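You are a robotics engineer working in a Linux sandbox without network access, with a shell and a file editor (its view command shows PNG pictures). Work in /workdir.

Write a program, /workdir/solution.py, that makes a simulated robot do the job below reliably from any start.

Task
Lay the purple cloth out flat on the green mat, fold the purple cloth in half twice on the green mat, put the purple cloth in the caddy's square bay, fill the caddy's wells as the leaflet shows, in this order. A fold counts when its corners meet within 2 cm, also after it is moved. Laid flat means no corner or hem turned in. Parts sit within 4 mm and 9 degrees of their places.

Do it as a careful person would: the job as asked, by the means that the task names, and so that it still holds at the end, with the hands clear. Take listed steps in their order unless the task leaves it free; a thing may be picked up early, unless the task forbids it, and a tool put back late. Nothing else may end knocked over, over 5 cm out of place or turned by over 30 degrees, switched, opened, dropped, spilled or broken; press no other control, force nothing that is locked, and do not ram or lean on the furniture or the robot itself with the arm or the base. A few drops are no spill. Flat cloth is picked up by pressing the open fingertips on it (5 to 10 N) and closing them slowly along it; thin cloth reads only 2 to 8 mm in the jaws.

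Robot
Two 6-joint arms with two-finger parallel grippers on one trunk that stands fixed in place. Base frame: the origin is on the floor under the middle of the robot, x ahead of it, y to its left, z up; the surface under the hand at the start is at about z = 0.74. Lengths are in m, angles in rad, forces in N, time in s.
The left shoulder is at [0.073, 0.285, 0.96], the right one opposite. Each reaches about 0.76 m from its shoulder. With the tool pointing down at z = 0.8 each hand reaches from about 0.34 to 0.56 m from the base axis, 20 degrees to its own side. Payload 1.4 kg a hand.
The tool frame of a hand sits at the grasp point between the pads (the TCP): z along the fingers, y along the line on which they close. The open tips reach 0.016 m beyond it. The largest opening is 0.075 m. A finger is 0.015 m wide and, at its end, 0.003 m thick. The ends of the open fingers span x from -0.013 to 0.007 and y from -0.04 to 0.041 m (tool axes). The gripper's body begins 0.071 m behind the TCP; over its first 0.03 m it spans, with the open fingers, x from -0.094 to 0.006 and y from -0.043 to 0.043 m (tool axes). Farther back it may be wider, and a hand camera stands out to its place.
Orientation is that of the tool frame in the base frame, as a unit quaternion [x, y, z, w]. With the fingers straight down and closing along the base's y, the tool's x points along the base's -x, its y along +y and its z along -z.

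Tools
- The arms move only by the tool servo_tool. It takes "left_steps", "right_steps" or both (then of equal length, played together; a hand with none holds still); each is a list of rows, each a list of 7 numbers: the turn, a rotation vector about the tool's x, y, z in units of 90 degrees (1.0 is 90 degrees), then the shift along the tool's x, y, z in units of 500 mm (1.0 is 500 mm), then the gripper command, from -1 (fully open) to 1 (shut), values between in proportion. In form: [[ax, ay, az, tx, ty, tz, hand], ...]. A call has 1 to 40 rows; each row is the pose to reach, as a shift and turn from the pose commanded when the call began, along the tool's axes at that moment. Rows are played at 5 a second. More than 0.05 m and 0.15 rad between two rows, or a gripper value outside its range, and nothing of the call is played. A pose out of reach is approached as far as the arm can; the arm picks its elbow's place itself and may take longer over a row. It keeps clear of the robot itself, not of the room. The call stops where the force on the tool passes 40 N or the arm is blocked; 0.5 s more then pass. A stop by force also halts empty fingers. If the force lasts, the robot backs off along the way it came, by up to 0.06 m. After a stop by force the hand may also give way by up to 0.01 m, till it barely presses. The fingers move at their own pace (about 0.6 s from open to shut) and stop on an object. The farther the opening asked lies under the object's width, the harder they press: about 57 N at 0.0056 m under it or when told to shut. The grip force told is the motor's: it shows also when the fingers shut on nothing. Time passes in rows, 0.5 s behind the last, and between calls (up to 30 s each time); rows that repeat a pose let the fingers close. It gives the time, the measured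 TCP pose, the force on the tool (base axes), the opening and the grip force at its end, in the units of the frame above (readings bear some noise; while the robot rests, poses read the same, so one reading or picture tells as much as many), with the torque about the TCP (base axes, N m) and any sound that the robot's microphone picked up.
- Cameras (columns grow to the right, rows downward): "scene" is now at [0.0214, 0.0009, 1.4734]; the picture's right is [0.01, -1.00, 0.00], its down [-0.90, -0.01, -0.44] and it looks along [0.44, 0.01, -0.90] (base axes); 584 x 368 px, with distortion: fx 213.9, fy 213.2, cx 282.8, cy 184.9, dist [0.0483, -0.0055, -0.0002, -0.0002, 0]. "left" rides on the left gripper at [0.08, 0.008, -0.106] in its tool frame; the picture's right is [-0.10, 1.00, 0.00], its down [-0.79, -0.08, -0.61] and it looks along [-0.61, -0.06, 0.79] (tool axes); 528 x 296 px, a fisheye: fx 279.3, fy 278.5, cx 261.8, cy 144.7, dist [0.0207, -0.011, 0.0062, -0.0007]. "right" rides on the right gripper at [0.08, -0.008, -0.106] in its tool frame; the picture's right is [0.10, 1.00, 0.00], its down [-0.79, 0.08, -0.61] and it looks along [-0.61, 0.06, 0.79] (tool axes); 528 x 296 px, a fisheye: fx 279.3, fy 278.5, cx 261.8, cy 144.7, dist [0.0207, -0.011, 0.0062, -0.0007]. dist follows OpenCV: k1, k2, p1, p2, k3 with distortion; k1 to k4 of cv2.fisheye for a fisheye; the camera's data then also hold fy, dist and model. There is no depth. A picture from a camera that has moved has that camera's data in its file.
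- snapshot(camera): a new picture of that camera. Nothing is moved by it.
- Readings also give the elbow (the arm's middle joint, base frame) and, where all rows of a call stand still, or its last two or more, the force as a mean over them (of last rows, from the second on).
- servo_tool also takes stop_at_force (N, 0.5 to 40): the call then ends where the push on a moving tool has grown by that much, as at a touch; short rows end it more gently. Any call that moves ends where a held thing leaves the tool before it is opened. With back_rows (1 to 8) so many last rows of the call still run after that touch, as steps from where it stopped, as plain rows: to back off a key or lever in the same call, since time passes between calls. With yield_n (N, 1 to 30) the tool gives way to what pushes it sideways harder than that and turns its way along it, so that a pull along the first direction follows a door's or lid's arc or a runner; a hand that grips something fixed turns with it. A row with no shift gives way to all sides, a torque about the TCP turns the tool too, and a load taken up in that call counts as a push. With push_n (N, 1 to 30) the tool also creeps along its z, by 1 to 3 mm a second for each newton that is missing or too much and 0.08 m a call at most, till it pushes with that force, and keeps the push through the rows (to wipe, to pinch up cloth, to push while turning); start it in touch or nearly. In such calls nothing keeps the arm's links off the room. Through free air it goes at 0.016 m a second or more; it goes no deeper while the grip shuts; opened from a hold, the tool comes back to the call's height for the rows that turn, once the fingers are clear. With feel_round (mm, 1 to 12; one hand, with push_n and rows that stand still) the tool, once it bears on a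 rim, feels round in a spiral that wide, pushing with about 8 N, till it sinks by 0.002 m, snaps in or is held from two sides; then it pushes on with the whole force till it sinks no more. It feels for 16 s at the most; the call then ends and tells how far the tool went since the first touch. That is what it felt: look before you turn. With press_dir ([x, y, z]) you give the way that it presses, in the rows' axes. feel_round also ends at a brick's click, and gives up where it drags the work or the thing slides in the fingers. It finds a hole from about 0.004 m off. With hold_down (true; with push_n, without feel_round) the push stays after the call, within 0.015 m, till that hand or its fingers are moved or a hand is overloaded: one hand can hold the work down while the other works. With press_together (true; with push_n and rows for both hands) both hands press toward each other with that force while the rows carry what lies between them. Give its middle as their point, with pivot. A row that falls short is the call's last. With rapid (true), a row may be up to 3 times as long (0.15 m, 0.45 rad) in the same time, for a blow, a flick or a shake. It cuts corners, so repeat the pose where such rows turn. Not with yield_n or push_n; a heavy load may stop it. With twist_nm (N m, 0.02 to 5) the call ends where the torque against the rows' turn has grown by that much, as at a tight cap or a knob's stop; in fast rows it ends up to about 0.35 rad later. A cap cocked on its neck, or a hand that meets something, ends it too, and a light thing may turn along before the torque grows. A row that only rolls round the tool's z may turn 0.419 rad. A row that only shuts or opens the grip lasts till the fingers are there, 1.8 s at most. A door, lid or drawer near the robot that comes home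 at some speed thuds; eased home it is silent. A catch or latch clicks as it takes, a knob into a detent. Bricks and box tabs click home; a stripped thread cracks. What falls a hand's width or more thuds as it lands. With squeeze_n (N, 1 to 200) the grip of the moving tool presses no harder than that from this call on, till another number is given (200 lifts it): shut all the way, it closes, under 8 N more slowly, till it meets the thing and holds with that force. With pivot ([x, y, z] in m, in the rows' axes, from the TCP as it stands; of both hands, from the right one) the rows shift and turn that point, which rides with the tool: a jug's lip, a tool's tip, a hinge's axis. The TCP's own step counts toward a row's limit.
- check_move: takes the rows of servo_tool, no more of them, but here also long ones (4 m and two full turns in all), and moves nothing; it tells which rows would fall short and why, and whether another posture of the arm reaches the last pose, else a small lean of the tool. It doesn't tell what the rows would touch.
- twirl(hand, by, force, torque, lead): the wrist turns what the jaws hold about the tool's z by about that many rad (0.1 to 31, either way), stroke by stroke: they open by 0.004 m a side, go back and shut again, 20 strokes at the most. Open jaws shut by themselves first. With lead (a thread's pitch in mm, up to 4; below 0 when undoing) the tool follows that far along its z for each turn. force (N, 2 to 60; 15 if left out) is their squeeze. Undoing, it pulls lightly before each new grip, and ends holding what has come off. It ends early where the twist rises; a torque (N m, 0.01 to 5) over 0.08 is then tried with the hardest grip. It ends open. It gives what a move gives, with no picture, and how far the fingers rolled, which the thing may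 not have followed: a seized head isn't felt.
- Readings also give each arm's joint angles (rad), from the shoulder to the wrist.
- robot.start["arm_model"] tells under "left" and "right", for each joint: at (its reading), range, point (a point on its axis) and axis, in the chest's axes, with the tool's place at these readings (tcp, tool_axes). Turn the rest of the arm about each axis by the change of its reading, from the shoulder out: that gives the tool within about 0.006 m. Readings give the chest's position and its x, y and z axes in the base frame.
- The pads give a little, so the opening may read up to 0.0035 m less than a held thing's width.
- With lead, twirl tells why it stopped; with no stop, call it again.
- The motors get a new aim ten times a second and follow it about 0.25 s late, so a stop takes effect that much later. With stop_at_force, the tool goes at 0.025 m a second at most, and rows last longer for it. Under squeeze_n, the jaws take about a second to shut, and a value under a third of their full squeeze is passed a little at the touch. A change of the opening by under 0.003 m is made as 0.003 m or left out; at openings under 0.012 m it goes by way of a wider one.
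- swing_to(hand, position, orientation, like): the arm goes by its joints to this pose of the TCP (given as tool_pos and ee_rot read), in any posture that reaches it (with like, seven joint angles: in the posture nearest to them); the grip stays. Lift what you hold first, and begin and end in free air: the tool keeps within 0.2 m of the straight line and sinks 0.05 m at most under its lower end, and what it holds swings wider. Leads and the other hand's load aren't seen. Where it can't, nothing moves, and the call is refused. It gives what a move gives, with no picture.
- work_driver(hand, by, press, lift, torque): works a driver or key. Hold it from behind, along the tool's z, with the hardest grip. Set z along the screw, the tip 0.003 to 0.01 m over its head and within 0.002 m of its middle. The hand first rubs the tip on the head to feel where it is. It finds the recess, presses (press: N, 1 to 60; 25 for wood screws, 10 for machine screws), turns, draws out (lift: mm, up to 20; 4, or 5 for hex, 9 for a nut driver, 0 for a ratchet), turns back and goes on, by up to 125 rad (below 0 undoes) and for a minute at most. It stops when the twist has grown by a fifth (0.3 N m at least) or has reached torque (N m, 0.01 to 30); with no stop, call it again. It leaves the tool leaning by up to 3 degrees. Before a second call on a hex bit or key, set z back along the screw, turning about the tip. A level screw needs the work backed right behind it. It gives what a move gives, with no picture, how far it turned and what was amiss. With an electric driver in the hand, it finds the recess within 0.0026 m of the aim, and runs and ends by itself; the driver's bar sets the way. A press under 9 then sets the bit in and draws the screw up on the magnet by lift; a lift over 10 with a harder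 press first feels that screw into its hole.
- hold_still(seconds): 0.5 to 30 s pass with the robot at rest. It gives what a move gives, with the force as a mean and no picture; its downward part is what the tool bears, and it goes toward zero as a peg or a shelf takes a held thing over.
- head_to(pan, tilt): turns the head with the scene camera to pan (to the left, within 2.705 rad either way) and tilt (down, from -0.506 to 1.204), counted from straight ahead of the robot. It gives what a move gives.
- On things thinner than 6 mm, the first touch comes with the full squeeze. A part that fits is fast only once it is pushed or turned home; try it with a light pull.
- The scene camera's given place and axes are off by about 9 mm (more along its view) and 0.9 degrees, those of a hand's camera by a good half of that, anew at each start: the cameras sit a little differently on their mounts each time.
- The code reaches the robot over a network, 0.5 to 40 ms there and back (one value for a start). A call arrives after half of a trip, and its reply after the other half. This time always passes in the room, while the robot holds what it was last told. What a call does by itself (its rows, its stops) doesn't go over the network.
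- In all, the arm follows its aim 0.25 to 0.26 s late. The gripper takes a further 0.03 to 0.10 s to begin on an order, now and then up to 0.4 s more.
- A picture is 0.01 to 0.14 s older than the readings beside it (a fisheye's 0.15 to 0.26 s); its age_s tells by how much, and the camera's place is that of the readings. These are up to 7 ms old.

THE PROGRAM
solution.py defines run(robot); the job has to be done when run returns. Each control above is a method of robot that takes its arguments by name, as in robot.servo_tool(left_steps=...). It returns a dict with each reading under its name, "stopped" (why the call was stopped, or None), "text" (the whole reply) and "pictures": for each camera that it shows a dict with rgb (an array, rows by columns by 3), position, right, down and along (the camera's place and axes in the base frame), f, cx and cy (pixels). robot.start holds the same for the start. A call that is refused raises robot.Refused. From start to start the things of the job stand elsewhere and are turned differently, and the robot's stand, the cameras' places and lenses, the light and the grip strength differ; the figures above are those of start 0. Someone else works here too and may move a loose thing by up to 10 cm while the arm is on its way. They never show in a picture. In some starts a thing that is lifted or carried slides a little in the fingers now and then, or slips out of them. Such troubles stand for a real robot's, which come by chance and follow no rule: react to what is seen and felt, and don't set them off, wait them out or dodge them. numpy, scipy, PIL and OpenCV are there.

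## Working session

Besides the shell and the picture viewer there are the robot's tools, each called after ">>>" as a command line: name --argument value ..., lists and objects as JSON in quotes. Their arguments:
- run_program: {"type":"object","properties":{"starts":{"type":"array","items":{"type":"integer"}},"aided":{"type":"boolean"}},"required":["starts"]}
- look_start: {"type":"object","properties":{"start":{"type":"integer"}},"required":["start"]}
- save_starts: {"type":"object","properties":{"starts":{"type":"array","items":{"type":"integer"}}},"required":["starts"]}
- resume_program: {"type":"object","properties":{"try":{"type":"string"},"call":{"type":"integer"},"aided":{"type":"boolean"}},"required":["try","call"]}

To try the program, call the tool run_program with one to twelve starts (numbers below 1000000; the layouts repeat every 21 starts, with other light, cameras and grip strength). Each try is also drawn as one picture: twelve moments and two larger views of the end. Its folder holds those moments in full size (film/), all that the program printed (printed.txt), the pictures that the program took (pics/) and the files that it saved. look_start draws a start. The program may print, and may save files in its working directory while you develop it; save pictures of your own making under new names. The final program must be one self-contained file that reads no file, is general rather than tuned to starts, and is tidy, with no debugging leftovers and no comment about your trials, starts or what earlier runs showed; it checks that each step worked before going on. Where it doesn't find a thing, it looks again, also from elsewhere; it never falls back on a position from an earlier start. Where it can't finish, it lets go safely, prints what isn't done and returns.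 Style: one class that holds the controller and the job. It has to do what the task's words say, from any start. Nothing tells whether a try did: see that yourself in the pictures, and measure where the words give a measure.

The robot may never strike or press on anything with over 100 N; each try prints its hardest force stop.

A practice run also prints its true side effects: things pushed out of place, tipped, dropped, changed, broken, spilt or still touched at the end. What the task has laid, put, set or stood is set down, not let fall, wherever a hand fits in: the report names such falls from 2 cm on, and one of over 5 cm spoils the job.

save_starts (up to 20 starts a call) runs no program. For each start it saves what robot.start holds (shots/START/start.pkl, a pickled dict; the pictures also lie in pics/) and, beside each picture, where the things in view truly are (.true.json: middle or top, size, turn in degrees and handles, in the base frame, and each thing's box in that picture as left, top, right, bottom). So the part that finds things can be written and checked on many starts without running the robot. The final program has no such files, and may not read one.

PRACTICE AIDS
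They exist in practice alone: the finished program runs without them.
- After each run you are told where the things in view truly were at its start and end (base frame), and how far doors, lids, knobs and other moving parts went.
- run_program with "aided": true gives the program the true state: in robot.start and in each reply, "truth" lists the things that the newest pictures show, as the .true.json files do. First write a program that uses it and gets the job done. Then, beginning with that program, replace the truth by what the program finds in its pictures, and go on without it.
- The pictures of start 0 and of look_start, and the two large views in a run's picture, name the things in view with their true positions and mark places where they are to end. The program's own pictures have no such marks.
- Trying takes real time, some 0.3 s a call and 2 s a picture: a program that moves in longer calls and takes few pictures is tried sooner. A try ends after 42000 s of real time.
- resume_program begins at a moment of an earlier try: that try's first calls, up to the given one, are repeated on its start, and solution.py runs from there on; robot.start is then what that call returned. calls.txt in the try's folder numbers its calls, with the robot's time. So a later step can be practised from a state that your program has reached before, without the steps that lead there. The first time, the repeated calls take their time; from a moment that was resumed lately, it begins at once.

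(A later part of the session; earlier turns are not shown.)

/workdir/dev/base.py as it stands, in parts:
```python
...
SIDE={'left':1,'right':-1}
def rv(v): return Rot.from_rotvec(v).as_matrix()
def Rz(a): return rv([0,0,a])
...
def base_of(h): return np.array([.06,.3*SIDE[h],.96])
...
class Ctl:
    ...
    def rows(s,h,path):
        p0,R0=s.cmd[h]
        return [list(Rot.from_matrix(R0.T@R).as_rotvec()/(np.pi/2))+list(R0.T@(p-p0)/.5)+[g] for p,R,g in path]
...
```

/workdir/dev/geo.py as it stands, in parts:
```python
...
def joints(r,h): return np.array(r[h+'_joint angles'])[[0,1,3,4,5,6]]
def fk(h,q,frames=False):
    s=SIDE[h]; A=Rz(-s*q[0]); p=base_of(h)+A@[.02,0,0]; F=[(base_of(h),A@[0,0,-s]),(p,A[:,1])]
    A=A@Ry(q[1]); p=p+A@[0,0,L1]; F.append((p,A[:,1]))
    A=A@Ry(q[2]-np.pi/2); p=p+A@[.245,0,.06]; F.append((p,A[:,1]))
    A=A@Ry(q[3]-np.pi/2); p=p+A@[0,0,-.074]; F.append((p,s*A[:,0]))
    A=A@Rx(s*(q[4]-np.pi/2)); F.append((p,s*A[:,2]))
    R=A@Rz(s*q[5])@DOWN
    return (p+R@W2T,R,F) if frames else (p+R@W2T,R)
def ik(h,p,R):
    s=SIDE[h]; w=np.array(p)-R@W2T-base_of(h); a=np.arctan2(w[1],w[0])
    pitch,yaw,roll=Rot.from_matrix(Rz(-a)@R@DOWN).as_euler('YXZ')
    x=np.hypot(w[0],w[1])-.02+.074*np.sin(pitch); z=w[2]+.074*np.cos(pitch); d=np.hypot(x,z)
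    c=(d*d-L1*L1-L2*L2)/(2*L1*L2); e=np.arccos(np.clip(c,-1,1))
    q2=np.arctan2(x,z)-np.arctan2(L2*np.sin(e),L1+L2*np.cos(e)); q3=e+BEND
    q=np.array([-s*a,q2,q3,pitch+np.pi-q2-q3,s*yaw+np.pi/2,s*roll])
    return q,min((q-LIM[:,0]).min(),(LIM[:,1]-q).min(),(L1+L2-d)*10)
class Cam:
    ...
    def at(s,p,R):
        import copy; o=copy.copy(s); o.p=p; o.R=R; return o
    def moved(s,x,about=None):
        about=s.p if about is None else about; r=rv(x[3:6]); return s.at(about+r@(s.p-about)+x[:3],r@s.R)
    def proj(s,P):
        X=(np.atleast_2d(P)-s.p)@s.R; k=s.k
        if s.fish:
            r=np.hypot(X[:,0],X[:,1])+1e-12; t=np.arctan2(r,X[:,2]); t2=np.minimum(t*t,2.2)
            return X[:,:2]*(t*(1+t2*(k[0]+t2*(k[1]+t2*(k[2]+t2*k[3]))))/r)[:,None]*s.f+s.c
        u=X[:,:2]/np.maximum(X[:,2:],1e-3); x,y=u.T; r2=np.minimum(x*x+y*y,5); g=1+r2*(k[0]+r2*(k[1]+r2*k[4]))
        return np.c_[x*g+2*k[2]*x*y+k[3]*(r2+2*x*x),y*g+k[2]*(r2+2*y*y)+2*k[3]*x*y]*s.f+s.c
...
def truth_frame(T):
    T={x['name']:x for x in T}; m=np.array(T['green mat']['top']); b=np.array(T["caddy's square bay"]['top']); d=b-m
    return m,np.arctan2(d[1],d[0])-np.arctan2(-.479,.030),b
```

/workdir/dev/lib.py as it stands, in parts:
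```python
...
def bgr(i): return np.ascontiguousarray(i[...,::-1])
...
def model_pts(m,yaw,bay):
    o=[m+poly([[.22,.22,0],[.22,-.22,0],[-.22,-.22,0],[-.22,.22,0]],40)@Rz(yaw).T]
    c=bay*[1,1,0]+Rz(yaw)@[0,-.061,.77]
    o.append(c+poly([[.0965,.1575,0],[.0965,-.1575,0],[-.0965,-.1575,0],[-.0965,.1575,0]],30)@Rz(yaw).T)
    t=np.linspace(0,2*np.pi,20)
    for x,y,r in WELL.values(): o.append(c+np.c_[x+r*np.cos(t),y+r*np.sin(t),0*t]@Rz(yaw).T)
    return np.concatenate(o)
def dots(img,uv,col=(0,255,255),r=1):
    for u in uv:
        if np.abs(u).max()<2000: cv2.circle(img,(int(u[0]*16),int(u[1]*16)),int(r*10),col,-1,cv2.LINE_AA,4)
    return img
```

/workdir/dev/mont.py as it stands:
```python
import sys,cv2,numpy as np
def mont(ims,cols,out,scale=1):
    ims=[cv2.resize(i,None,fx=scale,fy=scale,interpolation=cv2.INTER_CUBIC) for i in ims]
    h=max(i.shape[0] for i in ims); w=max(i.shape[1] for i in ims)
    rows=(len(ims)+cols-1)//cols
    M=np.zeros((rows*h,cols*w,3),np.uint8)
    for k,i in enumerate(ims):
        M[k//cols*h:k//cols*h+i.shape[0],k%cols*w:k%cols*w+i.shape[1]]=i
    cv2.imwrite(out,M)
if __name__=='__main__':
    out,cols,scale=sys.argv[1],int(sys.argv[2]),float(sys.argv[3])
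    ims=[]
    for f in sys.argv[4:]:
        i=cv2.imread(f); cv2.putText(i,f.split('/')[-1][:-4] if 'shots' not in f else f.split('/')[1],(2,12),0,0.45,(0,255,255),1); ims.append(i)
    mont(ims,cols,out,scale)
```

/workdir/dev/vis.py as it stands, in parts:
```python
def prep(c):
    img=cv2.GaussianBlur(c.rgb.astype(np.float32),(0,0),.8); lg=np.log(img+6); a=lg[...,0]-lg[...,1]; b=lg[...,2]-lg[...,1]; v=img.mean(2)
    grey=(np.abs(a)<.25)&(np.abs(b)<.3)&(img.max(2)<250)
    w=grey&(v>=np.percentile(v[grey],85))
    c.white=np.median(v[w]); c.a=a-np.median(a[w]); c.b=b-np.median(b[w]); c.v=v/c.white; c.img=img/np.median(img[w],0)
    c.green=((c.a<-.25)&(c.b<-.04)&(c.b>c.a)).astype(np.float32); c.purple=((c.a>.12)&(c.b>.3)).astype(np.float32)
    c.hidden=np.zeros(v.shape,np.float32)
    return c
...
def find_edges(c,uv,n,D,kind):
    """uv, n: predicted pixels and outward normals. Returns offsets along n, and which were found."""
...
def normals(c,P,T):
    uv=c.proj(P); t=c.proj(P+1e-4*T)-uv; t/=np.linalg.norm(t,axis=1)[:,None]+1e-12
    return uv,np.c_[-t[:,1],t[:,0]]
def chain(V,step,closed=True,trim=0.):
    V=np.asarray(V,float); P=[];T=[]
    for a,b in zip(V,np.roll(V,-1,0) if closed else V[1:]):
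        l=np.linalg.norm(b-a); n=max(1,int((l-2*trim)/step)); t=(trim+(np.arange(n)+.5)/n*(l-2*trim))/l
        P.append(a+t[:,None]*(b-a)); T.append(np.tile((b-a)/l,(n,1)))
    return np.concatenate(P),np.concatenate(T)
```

View /workdir/view/a.png

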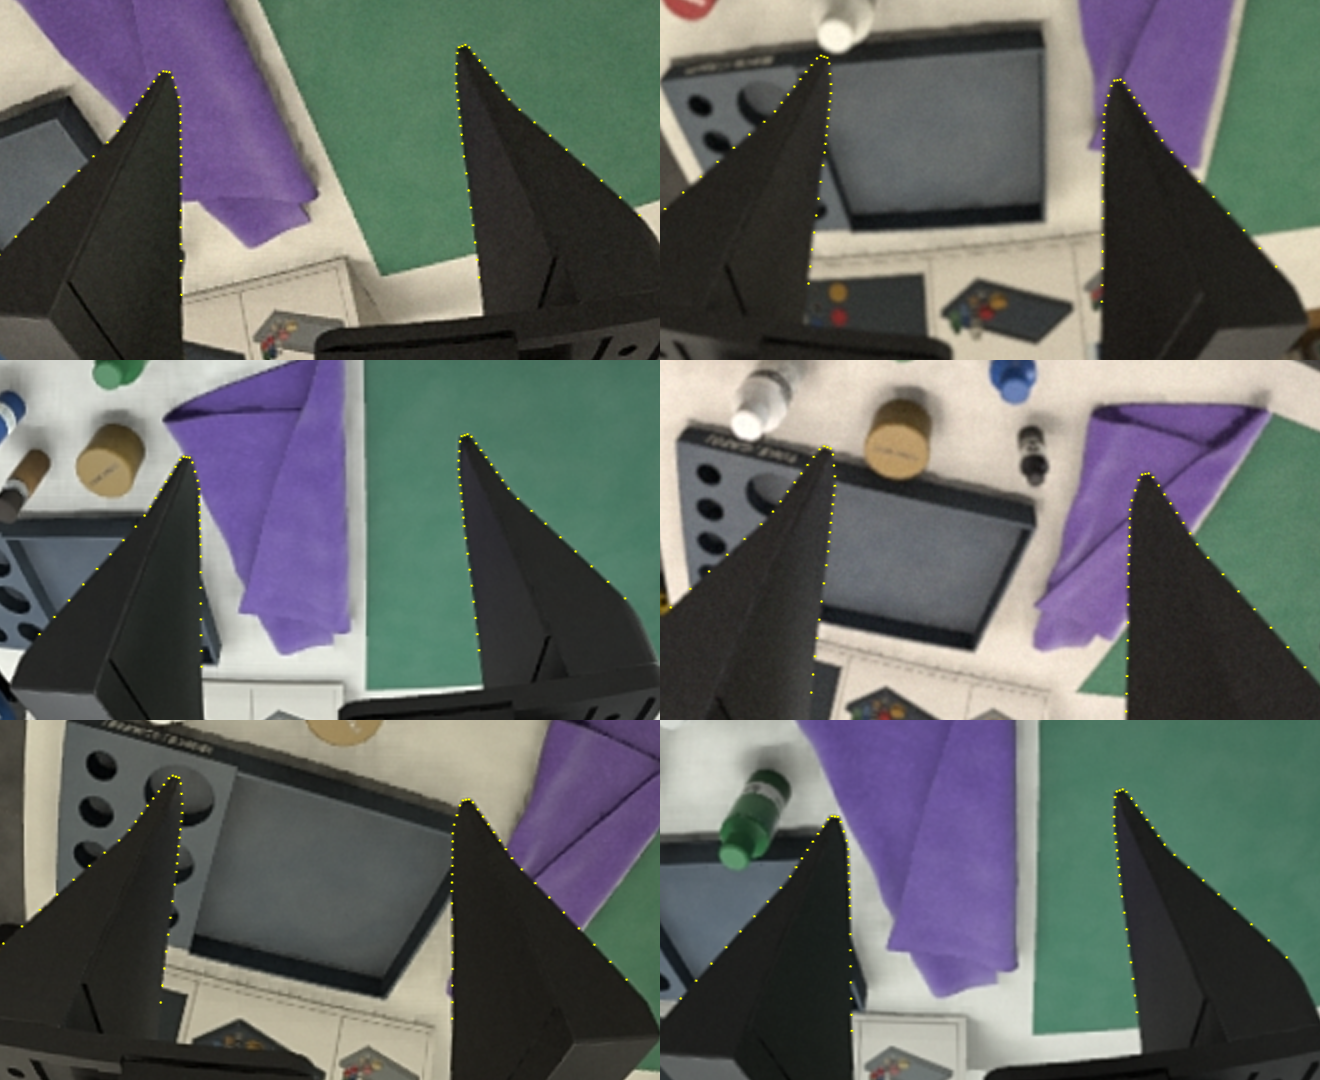

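```bash
cd /workdir/dev; cat >> vis.py <<'E'
FINGER=np.array([[.0082,.0221,-.0532],[.0072,.0071,-.0141],[.0054,.0033,.016],[.0046,.0007,.016],[-.0052,.0006,.016],[-.0166,.0003,.0004],[-.0393,.0008,-.0276]])
def camtool(h,x):
    s=SIDE[h]; R=Rot.from_matrix(np.array([[-.097*s,.9953,0],[-.7877,-.0768*s,-.6113],[-.6084,-.0593*s,.7914]]).T).as_matrix()
    return np.array([.0794,.0083*s,-.1055])+x[:3],rv(x[3:])@R
def fedges(w,V=FINGER):
    P=[];T=[]
    for sg in (1,-1):
        U=(V+[0,w/2,0])*[1,sg,1]
        for a,b,n in zip(U,U[1:],(8,8,2,3,6,8)):
            P.append(a+(np.arange(n)[:,None]+.5)/n*(b-a)); T.append(np.tile((b-a)*sg,(n,1))/np.linalg.norm(b-a))
    return np.concatenate(P),np.concatenate(T)
def fit_mount(h,views):
    x=np.zeros(6); SG=np.array([.004]*3+[.006]*3)
    for D in (20,12,6,3,2):
        obs=[]
        for c,w in views:
            P,T=fedges(w); keep=np.ones(len(P),bool) if w>.02 else np.arange(len(P))%35<18
            P,T=P[keep],T[keep]; uv,n=normals(c.at(*camtool(h,x)),P,T); d,g=find_edges(c,uv,n,D,'finger'); obs.append((c,P[g],(uv+d[:,None]*n)[g],n[g]))
        f=lambda x:np.concatenate([((c.at(*camtool(h,x)).proj(P)-tg)*n).sum(1)/(D/6) for c,P,tg,n in obs]+[x/SG])
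        x=least_squares(f,x,loss='soft_l1',x_scale=SG).x
    return x
def hand_mask(c,h,x,w,grow=3):
    t=c.at(*camtool(h,x)); M=np.zeros(c.rgb.shape[:2],np.uint8)
    for sg in (1,-1):
        U=(np.r_[[[.008,.026,-.075],[.008,.025,-.06]],FINGER,[[-.06,0,-.055],[-.06,.02,-.075]]]+[0,w/2,0])*[1,sg,1]
        cv2.fillPoly(M,[t.proj(chain(U,.004)[0]).round().astype(np.int32)],1)
    cv2.fillPoly(M,[t.proj(chain([[.008,.07,-.061],[.008,-.07,-.061],[.02,-.07,-.11],[.02,.07,-.11]],.004)[0]).round().astype(np.int32)],1)
    return cv2.dilate(M,np.ones((2*grow+1,)*2,np.uint8)).astype(np.float32)
WELLS=np.array([(-.0622,-.066,.026),(0,-.066,.023),(.0577,-.066,.020),(-.0712,-.1267,.012),(-.030,-.1267,.014),(.015,-.1267,.016),(.063,-.1267,.018)])
def place(P,f): return P@Rz(f[2]).T+[f[0],f[1],0]
def mat_edges(): return chain([[.22,.22,.741],[.22,-.22,.741],[-.22,-.22,.741],[-.22,.22,.741]],.012,trim=.008)
def well_edges(W=WELLS,n=16):
    t=-np.arange(n)*2*np.pi/n
    return np.concatenate([np.c_[x+r*np.cos(t),y+r*np.sin(t),.77+0*t] for x,y,r in W]),np.tile(np.c_[np.sin(t),-np.cos(t),0*t],(len(W),1))
def caddy_edges(eye):
    C=np.array([[.0965,.1575,0],[.0965,-.1575,0],[-.0965,-.1575,0],[-.0965,.1575,0]]); P=[];T=[]
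    for a,b in zip(C,np.roll(C,-1,0)):
        faces=np.cross([0,0,1],b-a)@(eye-a)>0; p,t=chain([a,b],.01,False,.006); P.append(p+[0,0,.74 if faces else .77]); T.append(t)
    return np.concatenate(P),np.concatenate(T)
E
cat > reg.py <<'E'
from lib import *
def observe(c,F,G,D,W=WELLS):
    out=[]
    eye=(c.p-[G[0],G[1],0])@Rz(G[2])
    for kind,f,(P,T) in (('mat',F,mat_edges()),('caddy',G,caddy_edges(eye)),('well',G,well_edges(W))):
        if kind=='well' and D>7: continue
        uv,n=normals(c,place(P,f),T@Rz(f[2]).T); d,g=find_edges(c,uv,n,D,kind)
        out.append((kind,f,P,uv+d[:,None]*n,n,g))
    return out
def register(c0,F,G,about,W=WELLS):
    x=np.zeros(6);SG=np.array([.008]*3+[.05]*3)
    for D in (30,20,12,7,4,2.5):
        o=observe(c0.moved(x,about),F,G,D,W)
        P=np.concatenate([place(P,f)[g] for k,f,P,tg,n,g in o]);tg=np.concatenate([e[3][e[5]] for e in o]);n=np.concatenate([e[4][e[5]] for e in o])
        r=least_squares(lambda x:np.r_[((c0.moved(x,about).proj(P)-tg)*n).sum(1)/(D/6),x/SG],x,loss='cauchy',x_scale=SG);x=r.x
    return x,o,r
if __name__=='__main__':
  out={};ims=[]
  for s in (2,10,18):
    L=pickle.load(open(f'../runs/005_start{s}/log.pkl','rb'));m,yaw,bay=truth_frame(L[-1]);F=np.r_[m[:2],yaw];G=np.r_[(bay+Rz(yaw)@[0,-.061,0])[:2],yaw]
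    for h in SIDE:
        E=[e for e in L[:-1] if e['cam']==h];C=[prep(Cam(e['pic'])) for e in E];mx=fit_mount(h,[(c,.075) for c in C[:8]]);mp,mR=camtool(h,mx);print(s,h,mx);rows=[]
        for k,(e,c) in enumerate(zip(E,C)):
            c.hidden=hand_mask(c,h,mx,.075);p=np.array(e['read'][h+'_tool_pos']);R=c.R@camtool(h,np.zeros(6))[1].T
            c=c.at(p+R@mp,R@mR);x,o,r=register(c,F,G,p);sd=np.sqrt(np.diag(np.linalg.inv(r.jac.T@r.jac)))
            rows.append((joints(e['read'],h),p,R,x,r.jac.T@r.jac,np.array(e['read'][h+'_force']),c.moved(x,p),o,e['cmd'][h]))
            if s==2 and k<12: print(x[:3]*1e3,np.degrees(x[3:]),np.degrees(R.T@x[3:]),len(r.fun),'%.2f %.1f'%(np.median(np.abs(r.fun))*.42,sd[:3].max()*1e3))
            if k==3:
                i=bgr(c.rgb);i[c.hidden>0]//=2;dots(i,c.moved(x,p).proj(model_pts(m,yaw,bay)),r=.8);[dots(i,e[3][e[5]],(0,0,255)) for e in o];ims.append(i)
        out[s,h]=rows
  mont(ims,3,'../view/a.png');pickle.dump(out,open('reg.pkl','wb'))
E
python3 reg.py
```

```text
2 left [ 0.0089 -0.0002 -0.0096 -0.0016  0.0083 -0.0021]
[ 0.  0. -0.] [-0.  0.  0.] [-0.  0. -0.] 6 0.00 8.0
[  14.7248 -152.9547  -50.8204] [-3.3478 -0.8983  2.7805] [ 1.8955 -1.7165 -3.634 ] 56 0.18 7.4
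[-0.  0. -0.] [ 0.  0. -0.] [-0.  0.  0.] 6 0.00 8.0
[-0.1273  0.2316 -8.8904] [  8.1108 -31.8601  -6.8852] [-14.8795 -29.3689   6.6577] 37 0.56 7.4
[-101.6245  103.9905   88.8495] [-0.1135 -3.2105  6.3601] [-2.2076 -2.5454 -6.2784] 76 0.22 8.8
[ 1.8528  0.9883 -2.3478] [0.2993 8.1    6.2782] [-1.5501  7.9297 -6.3112] 17 0.05 9.0
[0. 0. 0.] [0. 0. 0.] [0. 0. 0.] 6 0.00 8.0
[ 0.  0. -0.] [-0.  0.  0.] [-0.  0. -0.] 6 0.00 8.0
[-1.9614 -0.0748 -1.3049] [-1.0464  0.9318  2.1119] [ 0.8146  0.5958 -2.3248] 13 0.14 8.0
[0. 0. 0.] [0. 0. 0.] [0. 0. 0.] 6 0.00 8.0
[ -2.8281  -0.6563 -41.0624] [-4.2777  2.8184 -0.481 ] [ 2.6669 -3.9073 -2.0232] 21 0.12 13.6
[-130.1571  -27.2503  -20.5612] [  0.3441 -26.0227   0.1859] [-11.4748 -23.3552  -0.4466] 47 0.30 14.5
2 right [ 0.004  -0.0017 -0.0092  0.0074 -0.0018 -0.0006]
[17.7656 21.6455  6.237 ] [ 0.8775 -1.0854 -0.8476] [-1.2704  0.4383  0.9277] 24 0.09 10.7
[-14.8571   3.7697  45.6625] [ 0.389  -2.6026  0.3369] [ 2.2562 -1.3942 -0.06  ] 60 0.53 2.2
[-7.6848  1.1669 34.7383] [ 2.2941 -2.3079  0.0269] [ 2.4318 -2.0562  0.6699] 30 0.07 4.3
[-10.2384 -22.6477 -67.9209] [  3.7737 -21.811    2.4819] [ -8.127  -20.6071  -2.3275] 35 0.24 8.4
[79.1108 33.5363 31.0005] [ 1.2988 18.4237  0.5578] [-2.9069 18.2418 -0.4658] 48 0.40 4.6
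[40.8329 42.35   -0.2392] [-2.7227 10.517  -1.9092] [5.9738 8.6669 3.2961] 39 0.49 7.6
[-45.5848 -81.5903  86.4536] [ 4.554  -0.5835  2.7274] [-2.2461 -4.6041 -1.5084] 57 0.13 2.9
[ 19.3261  74.5768 -21.1369] [-8.2005  5.0613 -5.7594] [9.394  4.8195 3.8158] 59 0.24 1.2
[ 33.4126  -0.5407 -47.675 ] [-4.      5.332  12.7449] [  4.9345   7.6566 -11.1305] 16 0.07 11.0
[  0.943  -42.8298   1.0572] [3.002  5.5414 0.0266] [-5.4547  3.0766  0.708 ] 40 0.10 6.7
[10.8498 71.7181 23.4482] [-2.3508  6.531  -2.5881] [-1.0021  7.0538  2.0294] 53 0.40 4.1
[-9.5542  6.2142 46.6742] [ 0.0505 -1.498   1.0152] [ 1.3797 -0.6473 -0.9772] 41 0.13 1.7
10 left [ 0.0054  0.0022 -0.0064 -0.0052  0.0103  0.0074]
10 right [-0.0007 -0.0034  0.0012 -0.0086  0.0032 -0.0032]
18 left [ 0.0055  0.0045 -0.0087 -0.0079 -0.0007 -0.0022]
18 right [ 0.0003  0.0057 -0.0015 -0.0121 -0.0042 -0.0014]
```

View /workdir/view/a.png

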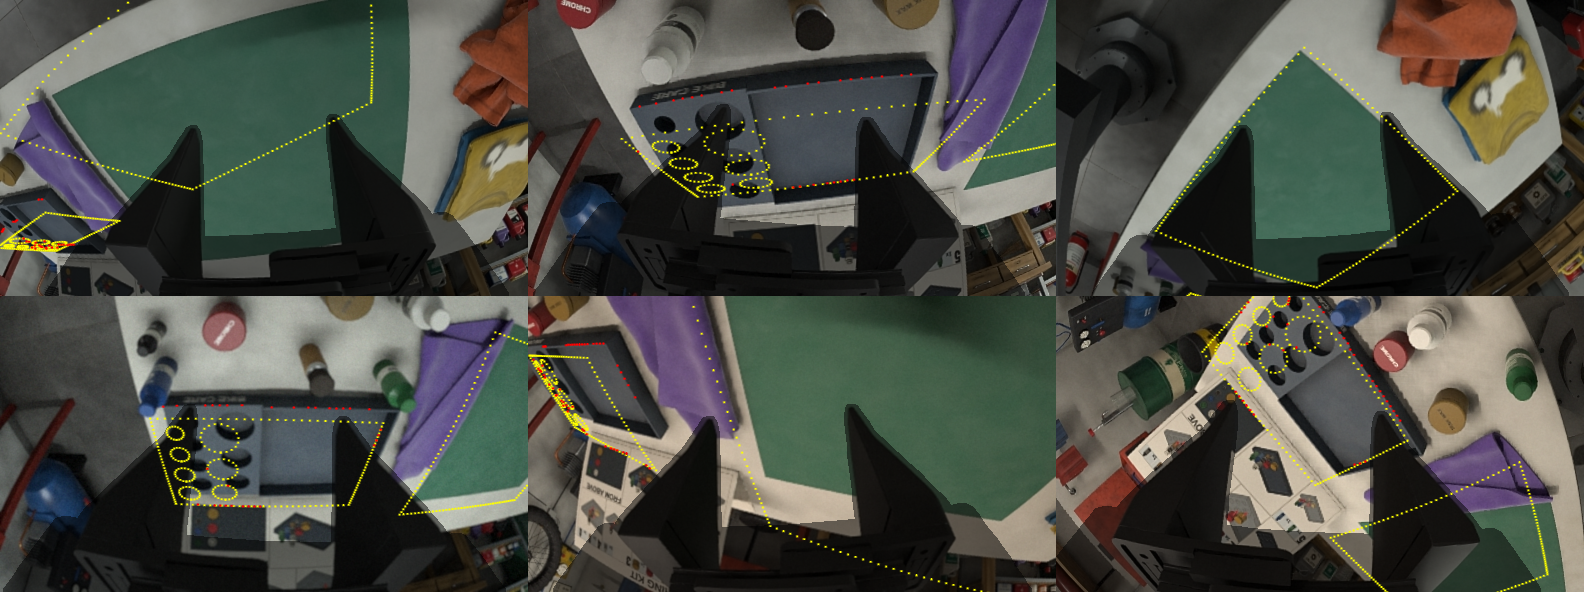

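```bash
cd /workdir/dev; python3 - <<'E'
s=open('vis.py').read()
s=s.replace("[[.22,.22,.741],[.22,-.22,.741],[-.22,-.22,.741],[-.22,.22,.741]]","[[.22,-.22,.741],[.22,.22,.741],[-.22,.22,.741],[-.22,-.22,.741]]")
s=s.replace("t=-np.arange(n)*2","t=np.arange(n)*2").replace("np.c_[np.sin(t),-np.cos(t),0*t]","np.c_[-np.sin(t),np.cos(t),0*t]")
s=s.replace("[[.0965,.1575,0],[.0965,-.1575,0],[-.0965,-.1575,0],[-.0965,.1575,0]]","[[.0965,-.1575,0],[.0965,.1575,0],[-.0965,.1575,0],[-.0965,-.1575,0]]").replace("np.cross([0,0,1],b-a)@(eye-a)>0","np.cross(b-a,[0,0,1])@(eye-a)>0")
open('vis.py','w').write(s)
E
python3 reg.py
```

```text
2 left [ 0.0089 -0.0002 -0.0096 -0.0016  0.0083 -0.0021]
[3.1383 0.2365 0.2441] [-1.2725 -0.7948  3.9565] [ 1.5827 -0.1552 -3.9212] 81 0.08 0.5
[0.9407 4.9383 0.6821] [-2.9661  0.047   3.0044] [ 1.7848 -0.6868 -3.7641] 186 0.21 1.5
[ 0.7864  2.1825 -0.8124] [-3.0998 -1.6216  3.242 ] [ 0.7734 -2.8158 -3.7712] 65 0.03 7.2
[ 1.4537  4.1864 -2.0361] [-2.4482 -0.9866  3.6406] [ 2.0814 -1.438  -3.7177] 150 0.11 0.4
[ 0.8514  4.9263 -0.5363] [-2.9619 -0.5236  3.2417] [ 1.9305 -1.2517 -3.7765] 175 0.15 0.6
[ 9.9151  0.6759 -1.1757] [-1.0753  0.3713  4.1359] [ 0.8698  0.4602 -4.1751] 62 0.26 1.3
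[-1.2568 -0.6638 -1.7461] [-2.0629 -0.4194  3.5715] [ 1.0886 -1.5807 -3.6747] 78 0.05 0.8
[ 2.6573 -0.2408  0.1063] [-1.0692 -0.642   3.8428] [ 1.1602  0.0787 -3.8691] 84 0.06 0.8
[-0.4045  2.4746 -1.2365] [-3.2054 -0.403   2.8239] [ 1.5209 -1.535  -3.707 ] 96 0.21 0.6
[ 5.437   1.4038 -1.1222] [-0.1374 -1.1396  3.5645] [ 1.7068  0.3003 -3.3197] 34 0.05 3.3
[-3.7452  3.1116 -3.9359] [-3.845   0.2329  1.997 ] [ 0.0839 -2.1123 -3.7891] 121 0.10 1.0
[2.3594 3.8565 0.0929] [-3.1731 -0.1707  2.4418] [ 1.9638 -1.0641 -3.3274] 179 0.14 0.9
2 right [ 0.004  -0.0017 -0.0092  0.0074 -0.0018 -0.0006]
[-2.1212 -0.8712  5.7836] [ 2.0043 -1.7694 -0.0633] [-2.219   1.4635  0.2939] 56 0.15 1.5
[-3.5574  2.97    6.2293] [ 2.2063 -1.8555  0.9094] [ 0.8656 -2.8959 -0.0518] 127 0.23 0.8
[-4.8936  3.822   7.4557] [ 1.9455 -1.5788  0.6578] [ 1.6861 -1.9663 -0.028 ] 61 0.16 1.9
[ 8.1766 -1.8812  4.9291] [ 3.5248 -0.2886  1.0747] [-3.607   0.42   -0.6897] 88 0.25 0.6
[-3.0206  3.4927  3.682 ] [ 2.5329 -2.4385  0.6835] [-2.4134 -2.6465 -0.0135] 169 0.14 0.7
[-5.6427  4.6135  5.2549] [ 2.681  -0.6571  0.9952] [-2.895   0.2832 -0.3856] 146 0.14 0.7
[-3.4597  5.0724  5.4363] [ 2.4505 -2.2595  0.8195] [ 0.4914 -3.3949 -0.1237] 112 0.20 1.2
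[-2.0826  2.4685  6.1959] [ 2.7272 -1.2013  0.55  ] [-2.7729 -1.2197  0.0824] 161 0.13 0.5
[4.7528 2.118  5.6204] [2.8977 0.1017 1.4447] [-2.5155  2.0016 -0.3999] 104 0.06 1.3
[-3.2245  3.283   0.0855] [ 3.3565 -0.3998  0.2447] [-2.6346 -2.1307  0.0727] 159 0.10 0.4
[-0.4408  7.7064  6.5148] [ 2.9109 -1.5093  0.6497] [-1.6772 -2.8875  0.1506] 185 0.12 0.6
[12.5696  3.8944 -5.2247] [4.283  0.2446 1.4001] [-1.2472 -4.3327 -0.1918] 53 0.23 1.0
10 left [ 0.0054  0.0022 -0.0064 -0.0052  0.0103  0.0074]
10 right [-0.0007 -0.0034  0.0012 -0.0086  0.0032 -0.0032]
18 left [ 0.0055  0.0045 -0.0087 -0.0079 -0.0007 -0.0022]
18 right [ 0.0003  0.0057 -0.0015 -0.0121 -0.0042 -0.0014]
```

View /workdir/view/a.png

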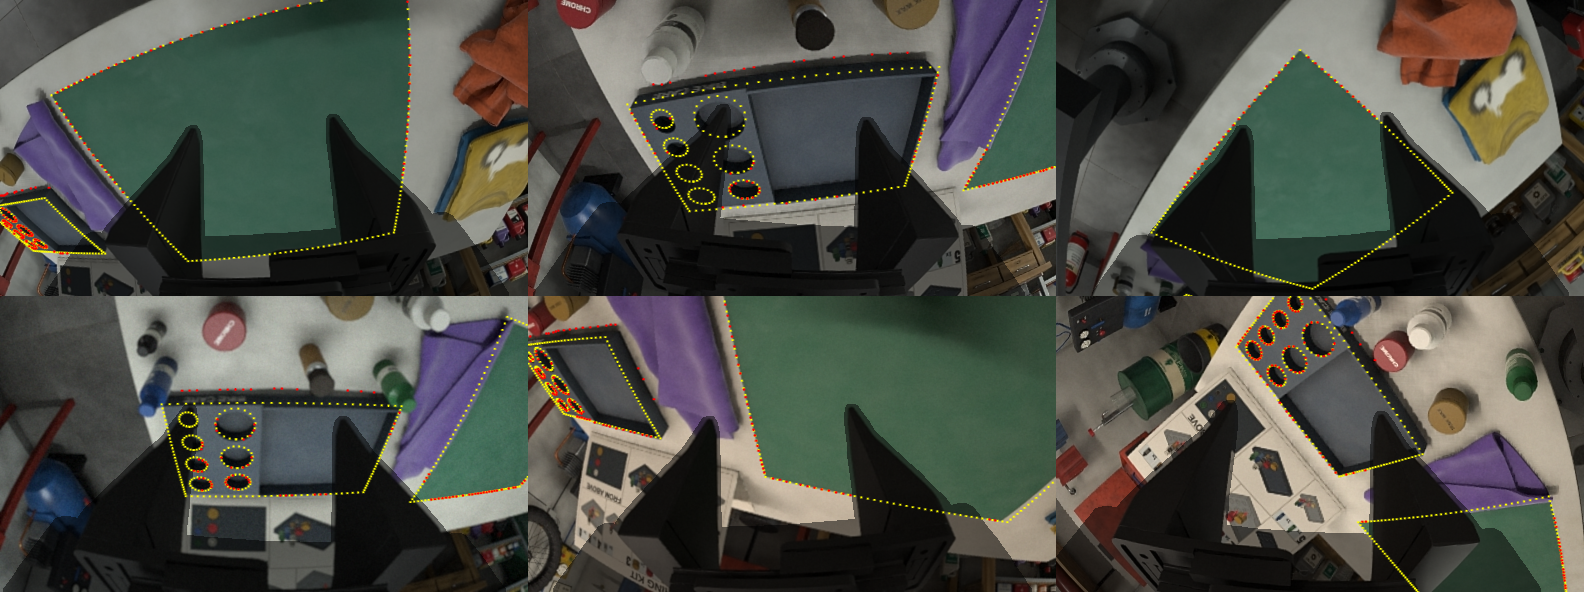

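```bash
cd /workdir/dev; cat > em.py <<'E'
from lib import *
D=pickle.load(open('reg.pkl','rb'))
def torques(h,q):
    p,R,F=fk(h,q,True)
    ms=[(1.2,(F[1][0]+F[2][0])/2,1),(1.,(F[2][0]+F[3][0])/2,2),(.4,F[4][0],3),(.9,p+R@[-.04,0,-.11],5)]
    return np.array([sum(np.cross(c-F[j][0],[0,0,-9.8*m])@F[j][1] for m,c,k in ms if k>=j) for j in range(6)])
def basis(h,q,cmd,names):
    p,R,F=fk(h,q,True);J=np.array([np.r_[np.cross(a,p-o),a] for o,a in F]).T;B=[];S=[]
    if 'off' in names: B.append(J);S+=[.04]*6
    if 'tool' in names: B.append(np.kron(np.eye(2),R));S+=[.003]*3+[.01]*3
    if 'toolbig' in names: B.append(np.kron(np.eye(2),R));S+=[.02]*3+[.05]*3
    if 'base' in names: B.append(np.c_[np.eye(6)[:,:3],np.array([np.r_[np.cross(a,p-base_of(h)),a] for a in np.eye(3)]).T]);S+=[.02]*3+[.04]*3
    if 'xyz' in names: B.append(np.eye(6)[:,:3]);S+=[.02]*3
    if 'grav' in names: B.append((J*torques(h,q))[:,1:5]);S+=[.005,.005,.02,.02]
    if 'gain' in names: B.append(J*(q-[0,.6,1.4,1,1.57,0]));S+=[.02]*6
    if 'lash' in names: B.append(J*np.tanh((ik(h,*cmd)[0]-q)/.003));S+=[.005]*6
    return np.concatenate(B,1),np.array(S)
if __name__=='__main__':
 for names in (['off','tool'],['off','tool','xyz'],['off','tool','base'],['off','tool','grav'],['off','tool','gain'],['off','tool','grav','xyz'],['off','tool','grav','lash'],['off','toolbig','grav','base','gain','lash']):
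  print(names)
  for (s,h),rows in D.items():
    A=[];b=[];Bs=[]
    for q,p,R,x,H,f,c,o,cmd in rows:
        B,S=basis(h,q,cmd,names);C=np.linalg.inv(H)*4+np.diag([.0007]*3+[.002]*3)**2;W=np.linalg.cholesky(np.linalg.inv(C)).T;A.append(W@B*S);b.append(W@x);Bs.append(B*S)
    A=np.concatenate(A+[np.eye(len(S))]);b=np.concatenate(b+[0*S]);r=least_squares(lambda z:A@z-b,0*S,jac=lambda z:A,loss='soft_l1')
    e=np.array([B@r.x-w[3] for B,w in zip(Bs,rows) if np.sqrt(np.diag(np.linalg.inv(w[4]))[:3]).max()<.001])
    print('  ',s,h,'cost %.0f'%r.cost,len(e),np.round(np.median(np.abs(e),0)*1e3,1),np.round(r.x*S*1e3,0) if names in(['off','tool','grav'],['off','tool','base']) else '')
E
python3 em.py
```

```text
['off', 'tool']
   2 left cost 109 15 [0.7 1.8 0.8 2.8 2.3 1.8] 
   2 right cost 276 12 [4.7 1.3 2.4 2.1 6.4 3.4] 
   10 left cost 89 8 [0.9 1.8 1.7 3.3 1.6 2.1] 
   10 right cost 464 8 [ 6.3  8.9  7.5 10.2 12.   3.7] 
   18 left cost 117 10 [1.  1.5 0.6 1.5 5.  2.1] 
   18 right cost 249 14 [ 4.7  2.4  2.2  5.9 13.1  3.8] 
['off', 'tool', 'xyz']
   2 left cost 90 15 [0.6 1.6 0.8 2.6 2.3 1.7] 
   2 right cost 258 12 [4.2 1.2 1.5 0.9 3.7 3.2] 
   10 left cost 83 8 [0.6 2.2 1.2 3.9 1.6 2.2] 
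   10 right cost 361 8 [ 4.2  9.1  7.7 11.  11.4  4.6] 
   18 left cost 109 10 [0.7 1.8 0.7 1.7 4.  2.4] 
   18 right cost 246 14 [ 5.   2.5  2.5  5.8 13.1  3.8] 
['off', 'tool', 'base']
   2 left cost 81 15 [0.6 1.7 0.7 2.9 2.2 1.4] [ -4.  19.  -7.   2. -28.  54.   0.   0.  -5.   4. -13.  -2.   1.   6.  -4.  -3. -13.   4.]
   2 right cost 249 12 [3.3 1.1 1.2 1.4 3.1 2.5] [-11.   5. -43.  16. -59. -18.  -2.  -0.  -1.  -3.  -7.  -1.  -8.   1.  -8.  -9.  -9. -11.]
   10 left cost 76 8 [0.6 1.9 0.9 4.4 1.6 1.3] [  1.  14.   2. -29.  18.  14.   0.   1.  -6.   6.  -9.  -1.  -4.   0.  -4.  -3. -11.  -1.]
   10 right cost 354 8 [ 4.8  8.4  8.4 13.1 13.3  4.6] [ -0. -32. -15. 107.  17. -56.  -1.  -3.  -2. -11. -10.  -1.  25.   5.  -5. -18.  20.  -0.]
   18 left cost 102 10 [0.9 1.7 0.7 2.3 4.4 2.6] [  0.  17.  -6. -11.   5.  -2.  -1.   1.  -4.   6.  -7.  -0.  -3.   1.  -6.  -6. -13.  -0.]
   18 right cost 234 14 [4.6 1.9 1.8 3.4 8.1 2.9] [ -5.  18. -21.   5. -22.   1.  -1.   4.  -5.   6.  -7.  -1.  -1.  -2.  -8.  -8. -17.  -5.]
['off', 'tool', 'grav']
   2 left cost 105 15 [1.  1.7 0.7 3.  1.8 2.1] [-22.   5.  -2.   2. -31.  42.  -0.   1.  -0.   3. -15.  -2.   0.  -2.   9.  24.]
   2 right cost 266 12 [4.1 1.5 2.1 2.  5.8 3.4] [-18. -41.   1.  10. -53. -17.  -2.   1.   8.   3.  -7.  -2.   2.  -2.  10.  -7.]
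   10 left cost 77 8 [0.5 2.3 1.1 4.6 1.2 2.1] [  2. -25.  30. -30.  16.  14.   1.   1.  -1.   6.  -9.  -1.   1.  -3.  11.  38.]
   10 right cost 407 8 [ 5.5  9.1  8.2  6.6 10.   5.5] [  2. 122. -87. 101.  31. -55.  -4.  -6.  -2. -15.  -6.  -1.  -7.  -3.   5.   6.]
   18 left cost 102 10 [0.6 1.5 0.5 2.  3.  2.3] [  0. -24.  15. -15.   5.  -3.  -0.   1.   1.   7.  -8.  -0.   2.  -1.  13.   5.]
   18 right cost 244 14 [ 4.6  2.3  1.8  5.7 11.7  3.9] [-16.  -2.   2.   5. -22.  -4.  -0.   4.   2.  12. -10.  -1.   1.  -5.  17.  12.]
['off', 'tool', 'gain']
   2 left cost 105 15 [1.  1.6 0.8 2.6 2.5 1.6] 
   2 right cost 263 12 [4.3 1.3 2.1 3.  5.2 2.6] 
   10 left cost 80 8 [0.7 2.3 1.4 4.2 2.2 1.9] 
   10 right cost 367 8 [ 5.2  8.9  7.9  3.8 12.6  3.7] 
   18 left cost 110 10 [1.  1.3 0.6 1.8 3.9 2.7] 
   18 right cost 239 14 [ 4.8  2.3  2.   5.2 13.   4.4] 
['off', 'tool', 'grav', 'xyz']
   2 left cost 84 15 [0.7 1.4 0.7 2.1 2.1 1.8] 
   2 right cost 257 12 [4.3 1.2 1.4 0.8 3.6 3.2] 
   10 left cost 77 8 [0.4 2.3 1.1 4.6 1.4 2.2] 
   10 right cost 355 8 [ 4.5  9.1  7.8  9.8 12.   5.2] 
   18 left cost 100 10 [0.6 1.5 0.6 2.5 2.8 2.5] 
   18 right cost 241 14 [ 4.8  2.4  1.9  5.8 12.6  3.9] 
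['off', 'tool', 'grav', 'lash']
   2 left cost 99 15 [0.9 1.3 0.8 3.5 1.4 1.8] 
   2 right cost 256 12 [4.4 0.9 2.  1.4 7.1 2.9] 
   10 left cost 63 8 [0.5 1.5 1.1 4.2 1.8 3.1] 
   10 right cost 392 8 [5.5 8.5 8.1 5.  9.1 4.4] 
   18 left cost 93 10 [0.9 1.5 0.5 2.4 1.8 2.1] 
   18 right cost 237 14 [ 5.   2.3  1.9  4.7 11.6  3.3] 
['off', 'toolbig', 'grav', 'base', 'gain', 'lash']
   2 left cost 70 15 [0.8 1.8 0.6 3.2 1.4 0.9] 
   2 right cost 227 12 [2.4 0.8 1.5 1.  3.9 0.9] 
   10 left cost 55 8 [0.5 1.5 0.8 3.7 2.2 2.6] 
   10 right cost 331 8 [ 4.7  7.9  8.6  8.2 11.2  3.5] 
   18 left cost 85 10 [1.1 1.6 0.5 2.  2.1 2.1] 
   18 right cost 214 14 [4.8 1.5 1.4 3.6 8.4 4.2] 
```

```bash
cd /workdir/dev; python3 - <<'E'
from lib import *
D=pickle.load(open('reg.pkl','rb'));ims=[]
for s,k in ((2,4),(10,2),(18,5),(18,9)):
    q,p,R,x,H,f,c,o,cmd=D[s,'right'][k]
    i=cv2.resize(bgr((255*(c.rgb/255.)**.6).astype(np.uint8)),None,fx=3,fy=3,interpolation=cv2.INTER_CUBIC)
    for kind,f,P,tg,n,g in o[1:]:
        dots(i,c.proj(place(P,f))*3+1);dots(i,tg[g]*3+1,(0,0,255))
    u=c.proj(place(np.array([[0,-.04,.77]]),f))[0]*3;u=np.clip(u,[400,250],[1584-400,888-250]).astype(int)
    ims.append(i[u[1]-250:u[1]+250,u[0]-400:u[0]+400])
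mont(ims,2,'../view/a.png')
E
```

```text
(no output)
```

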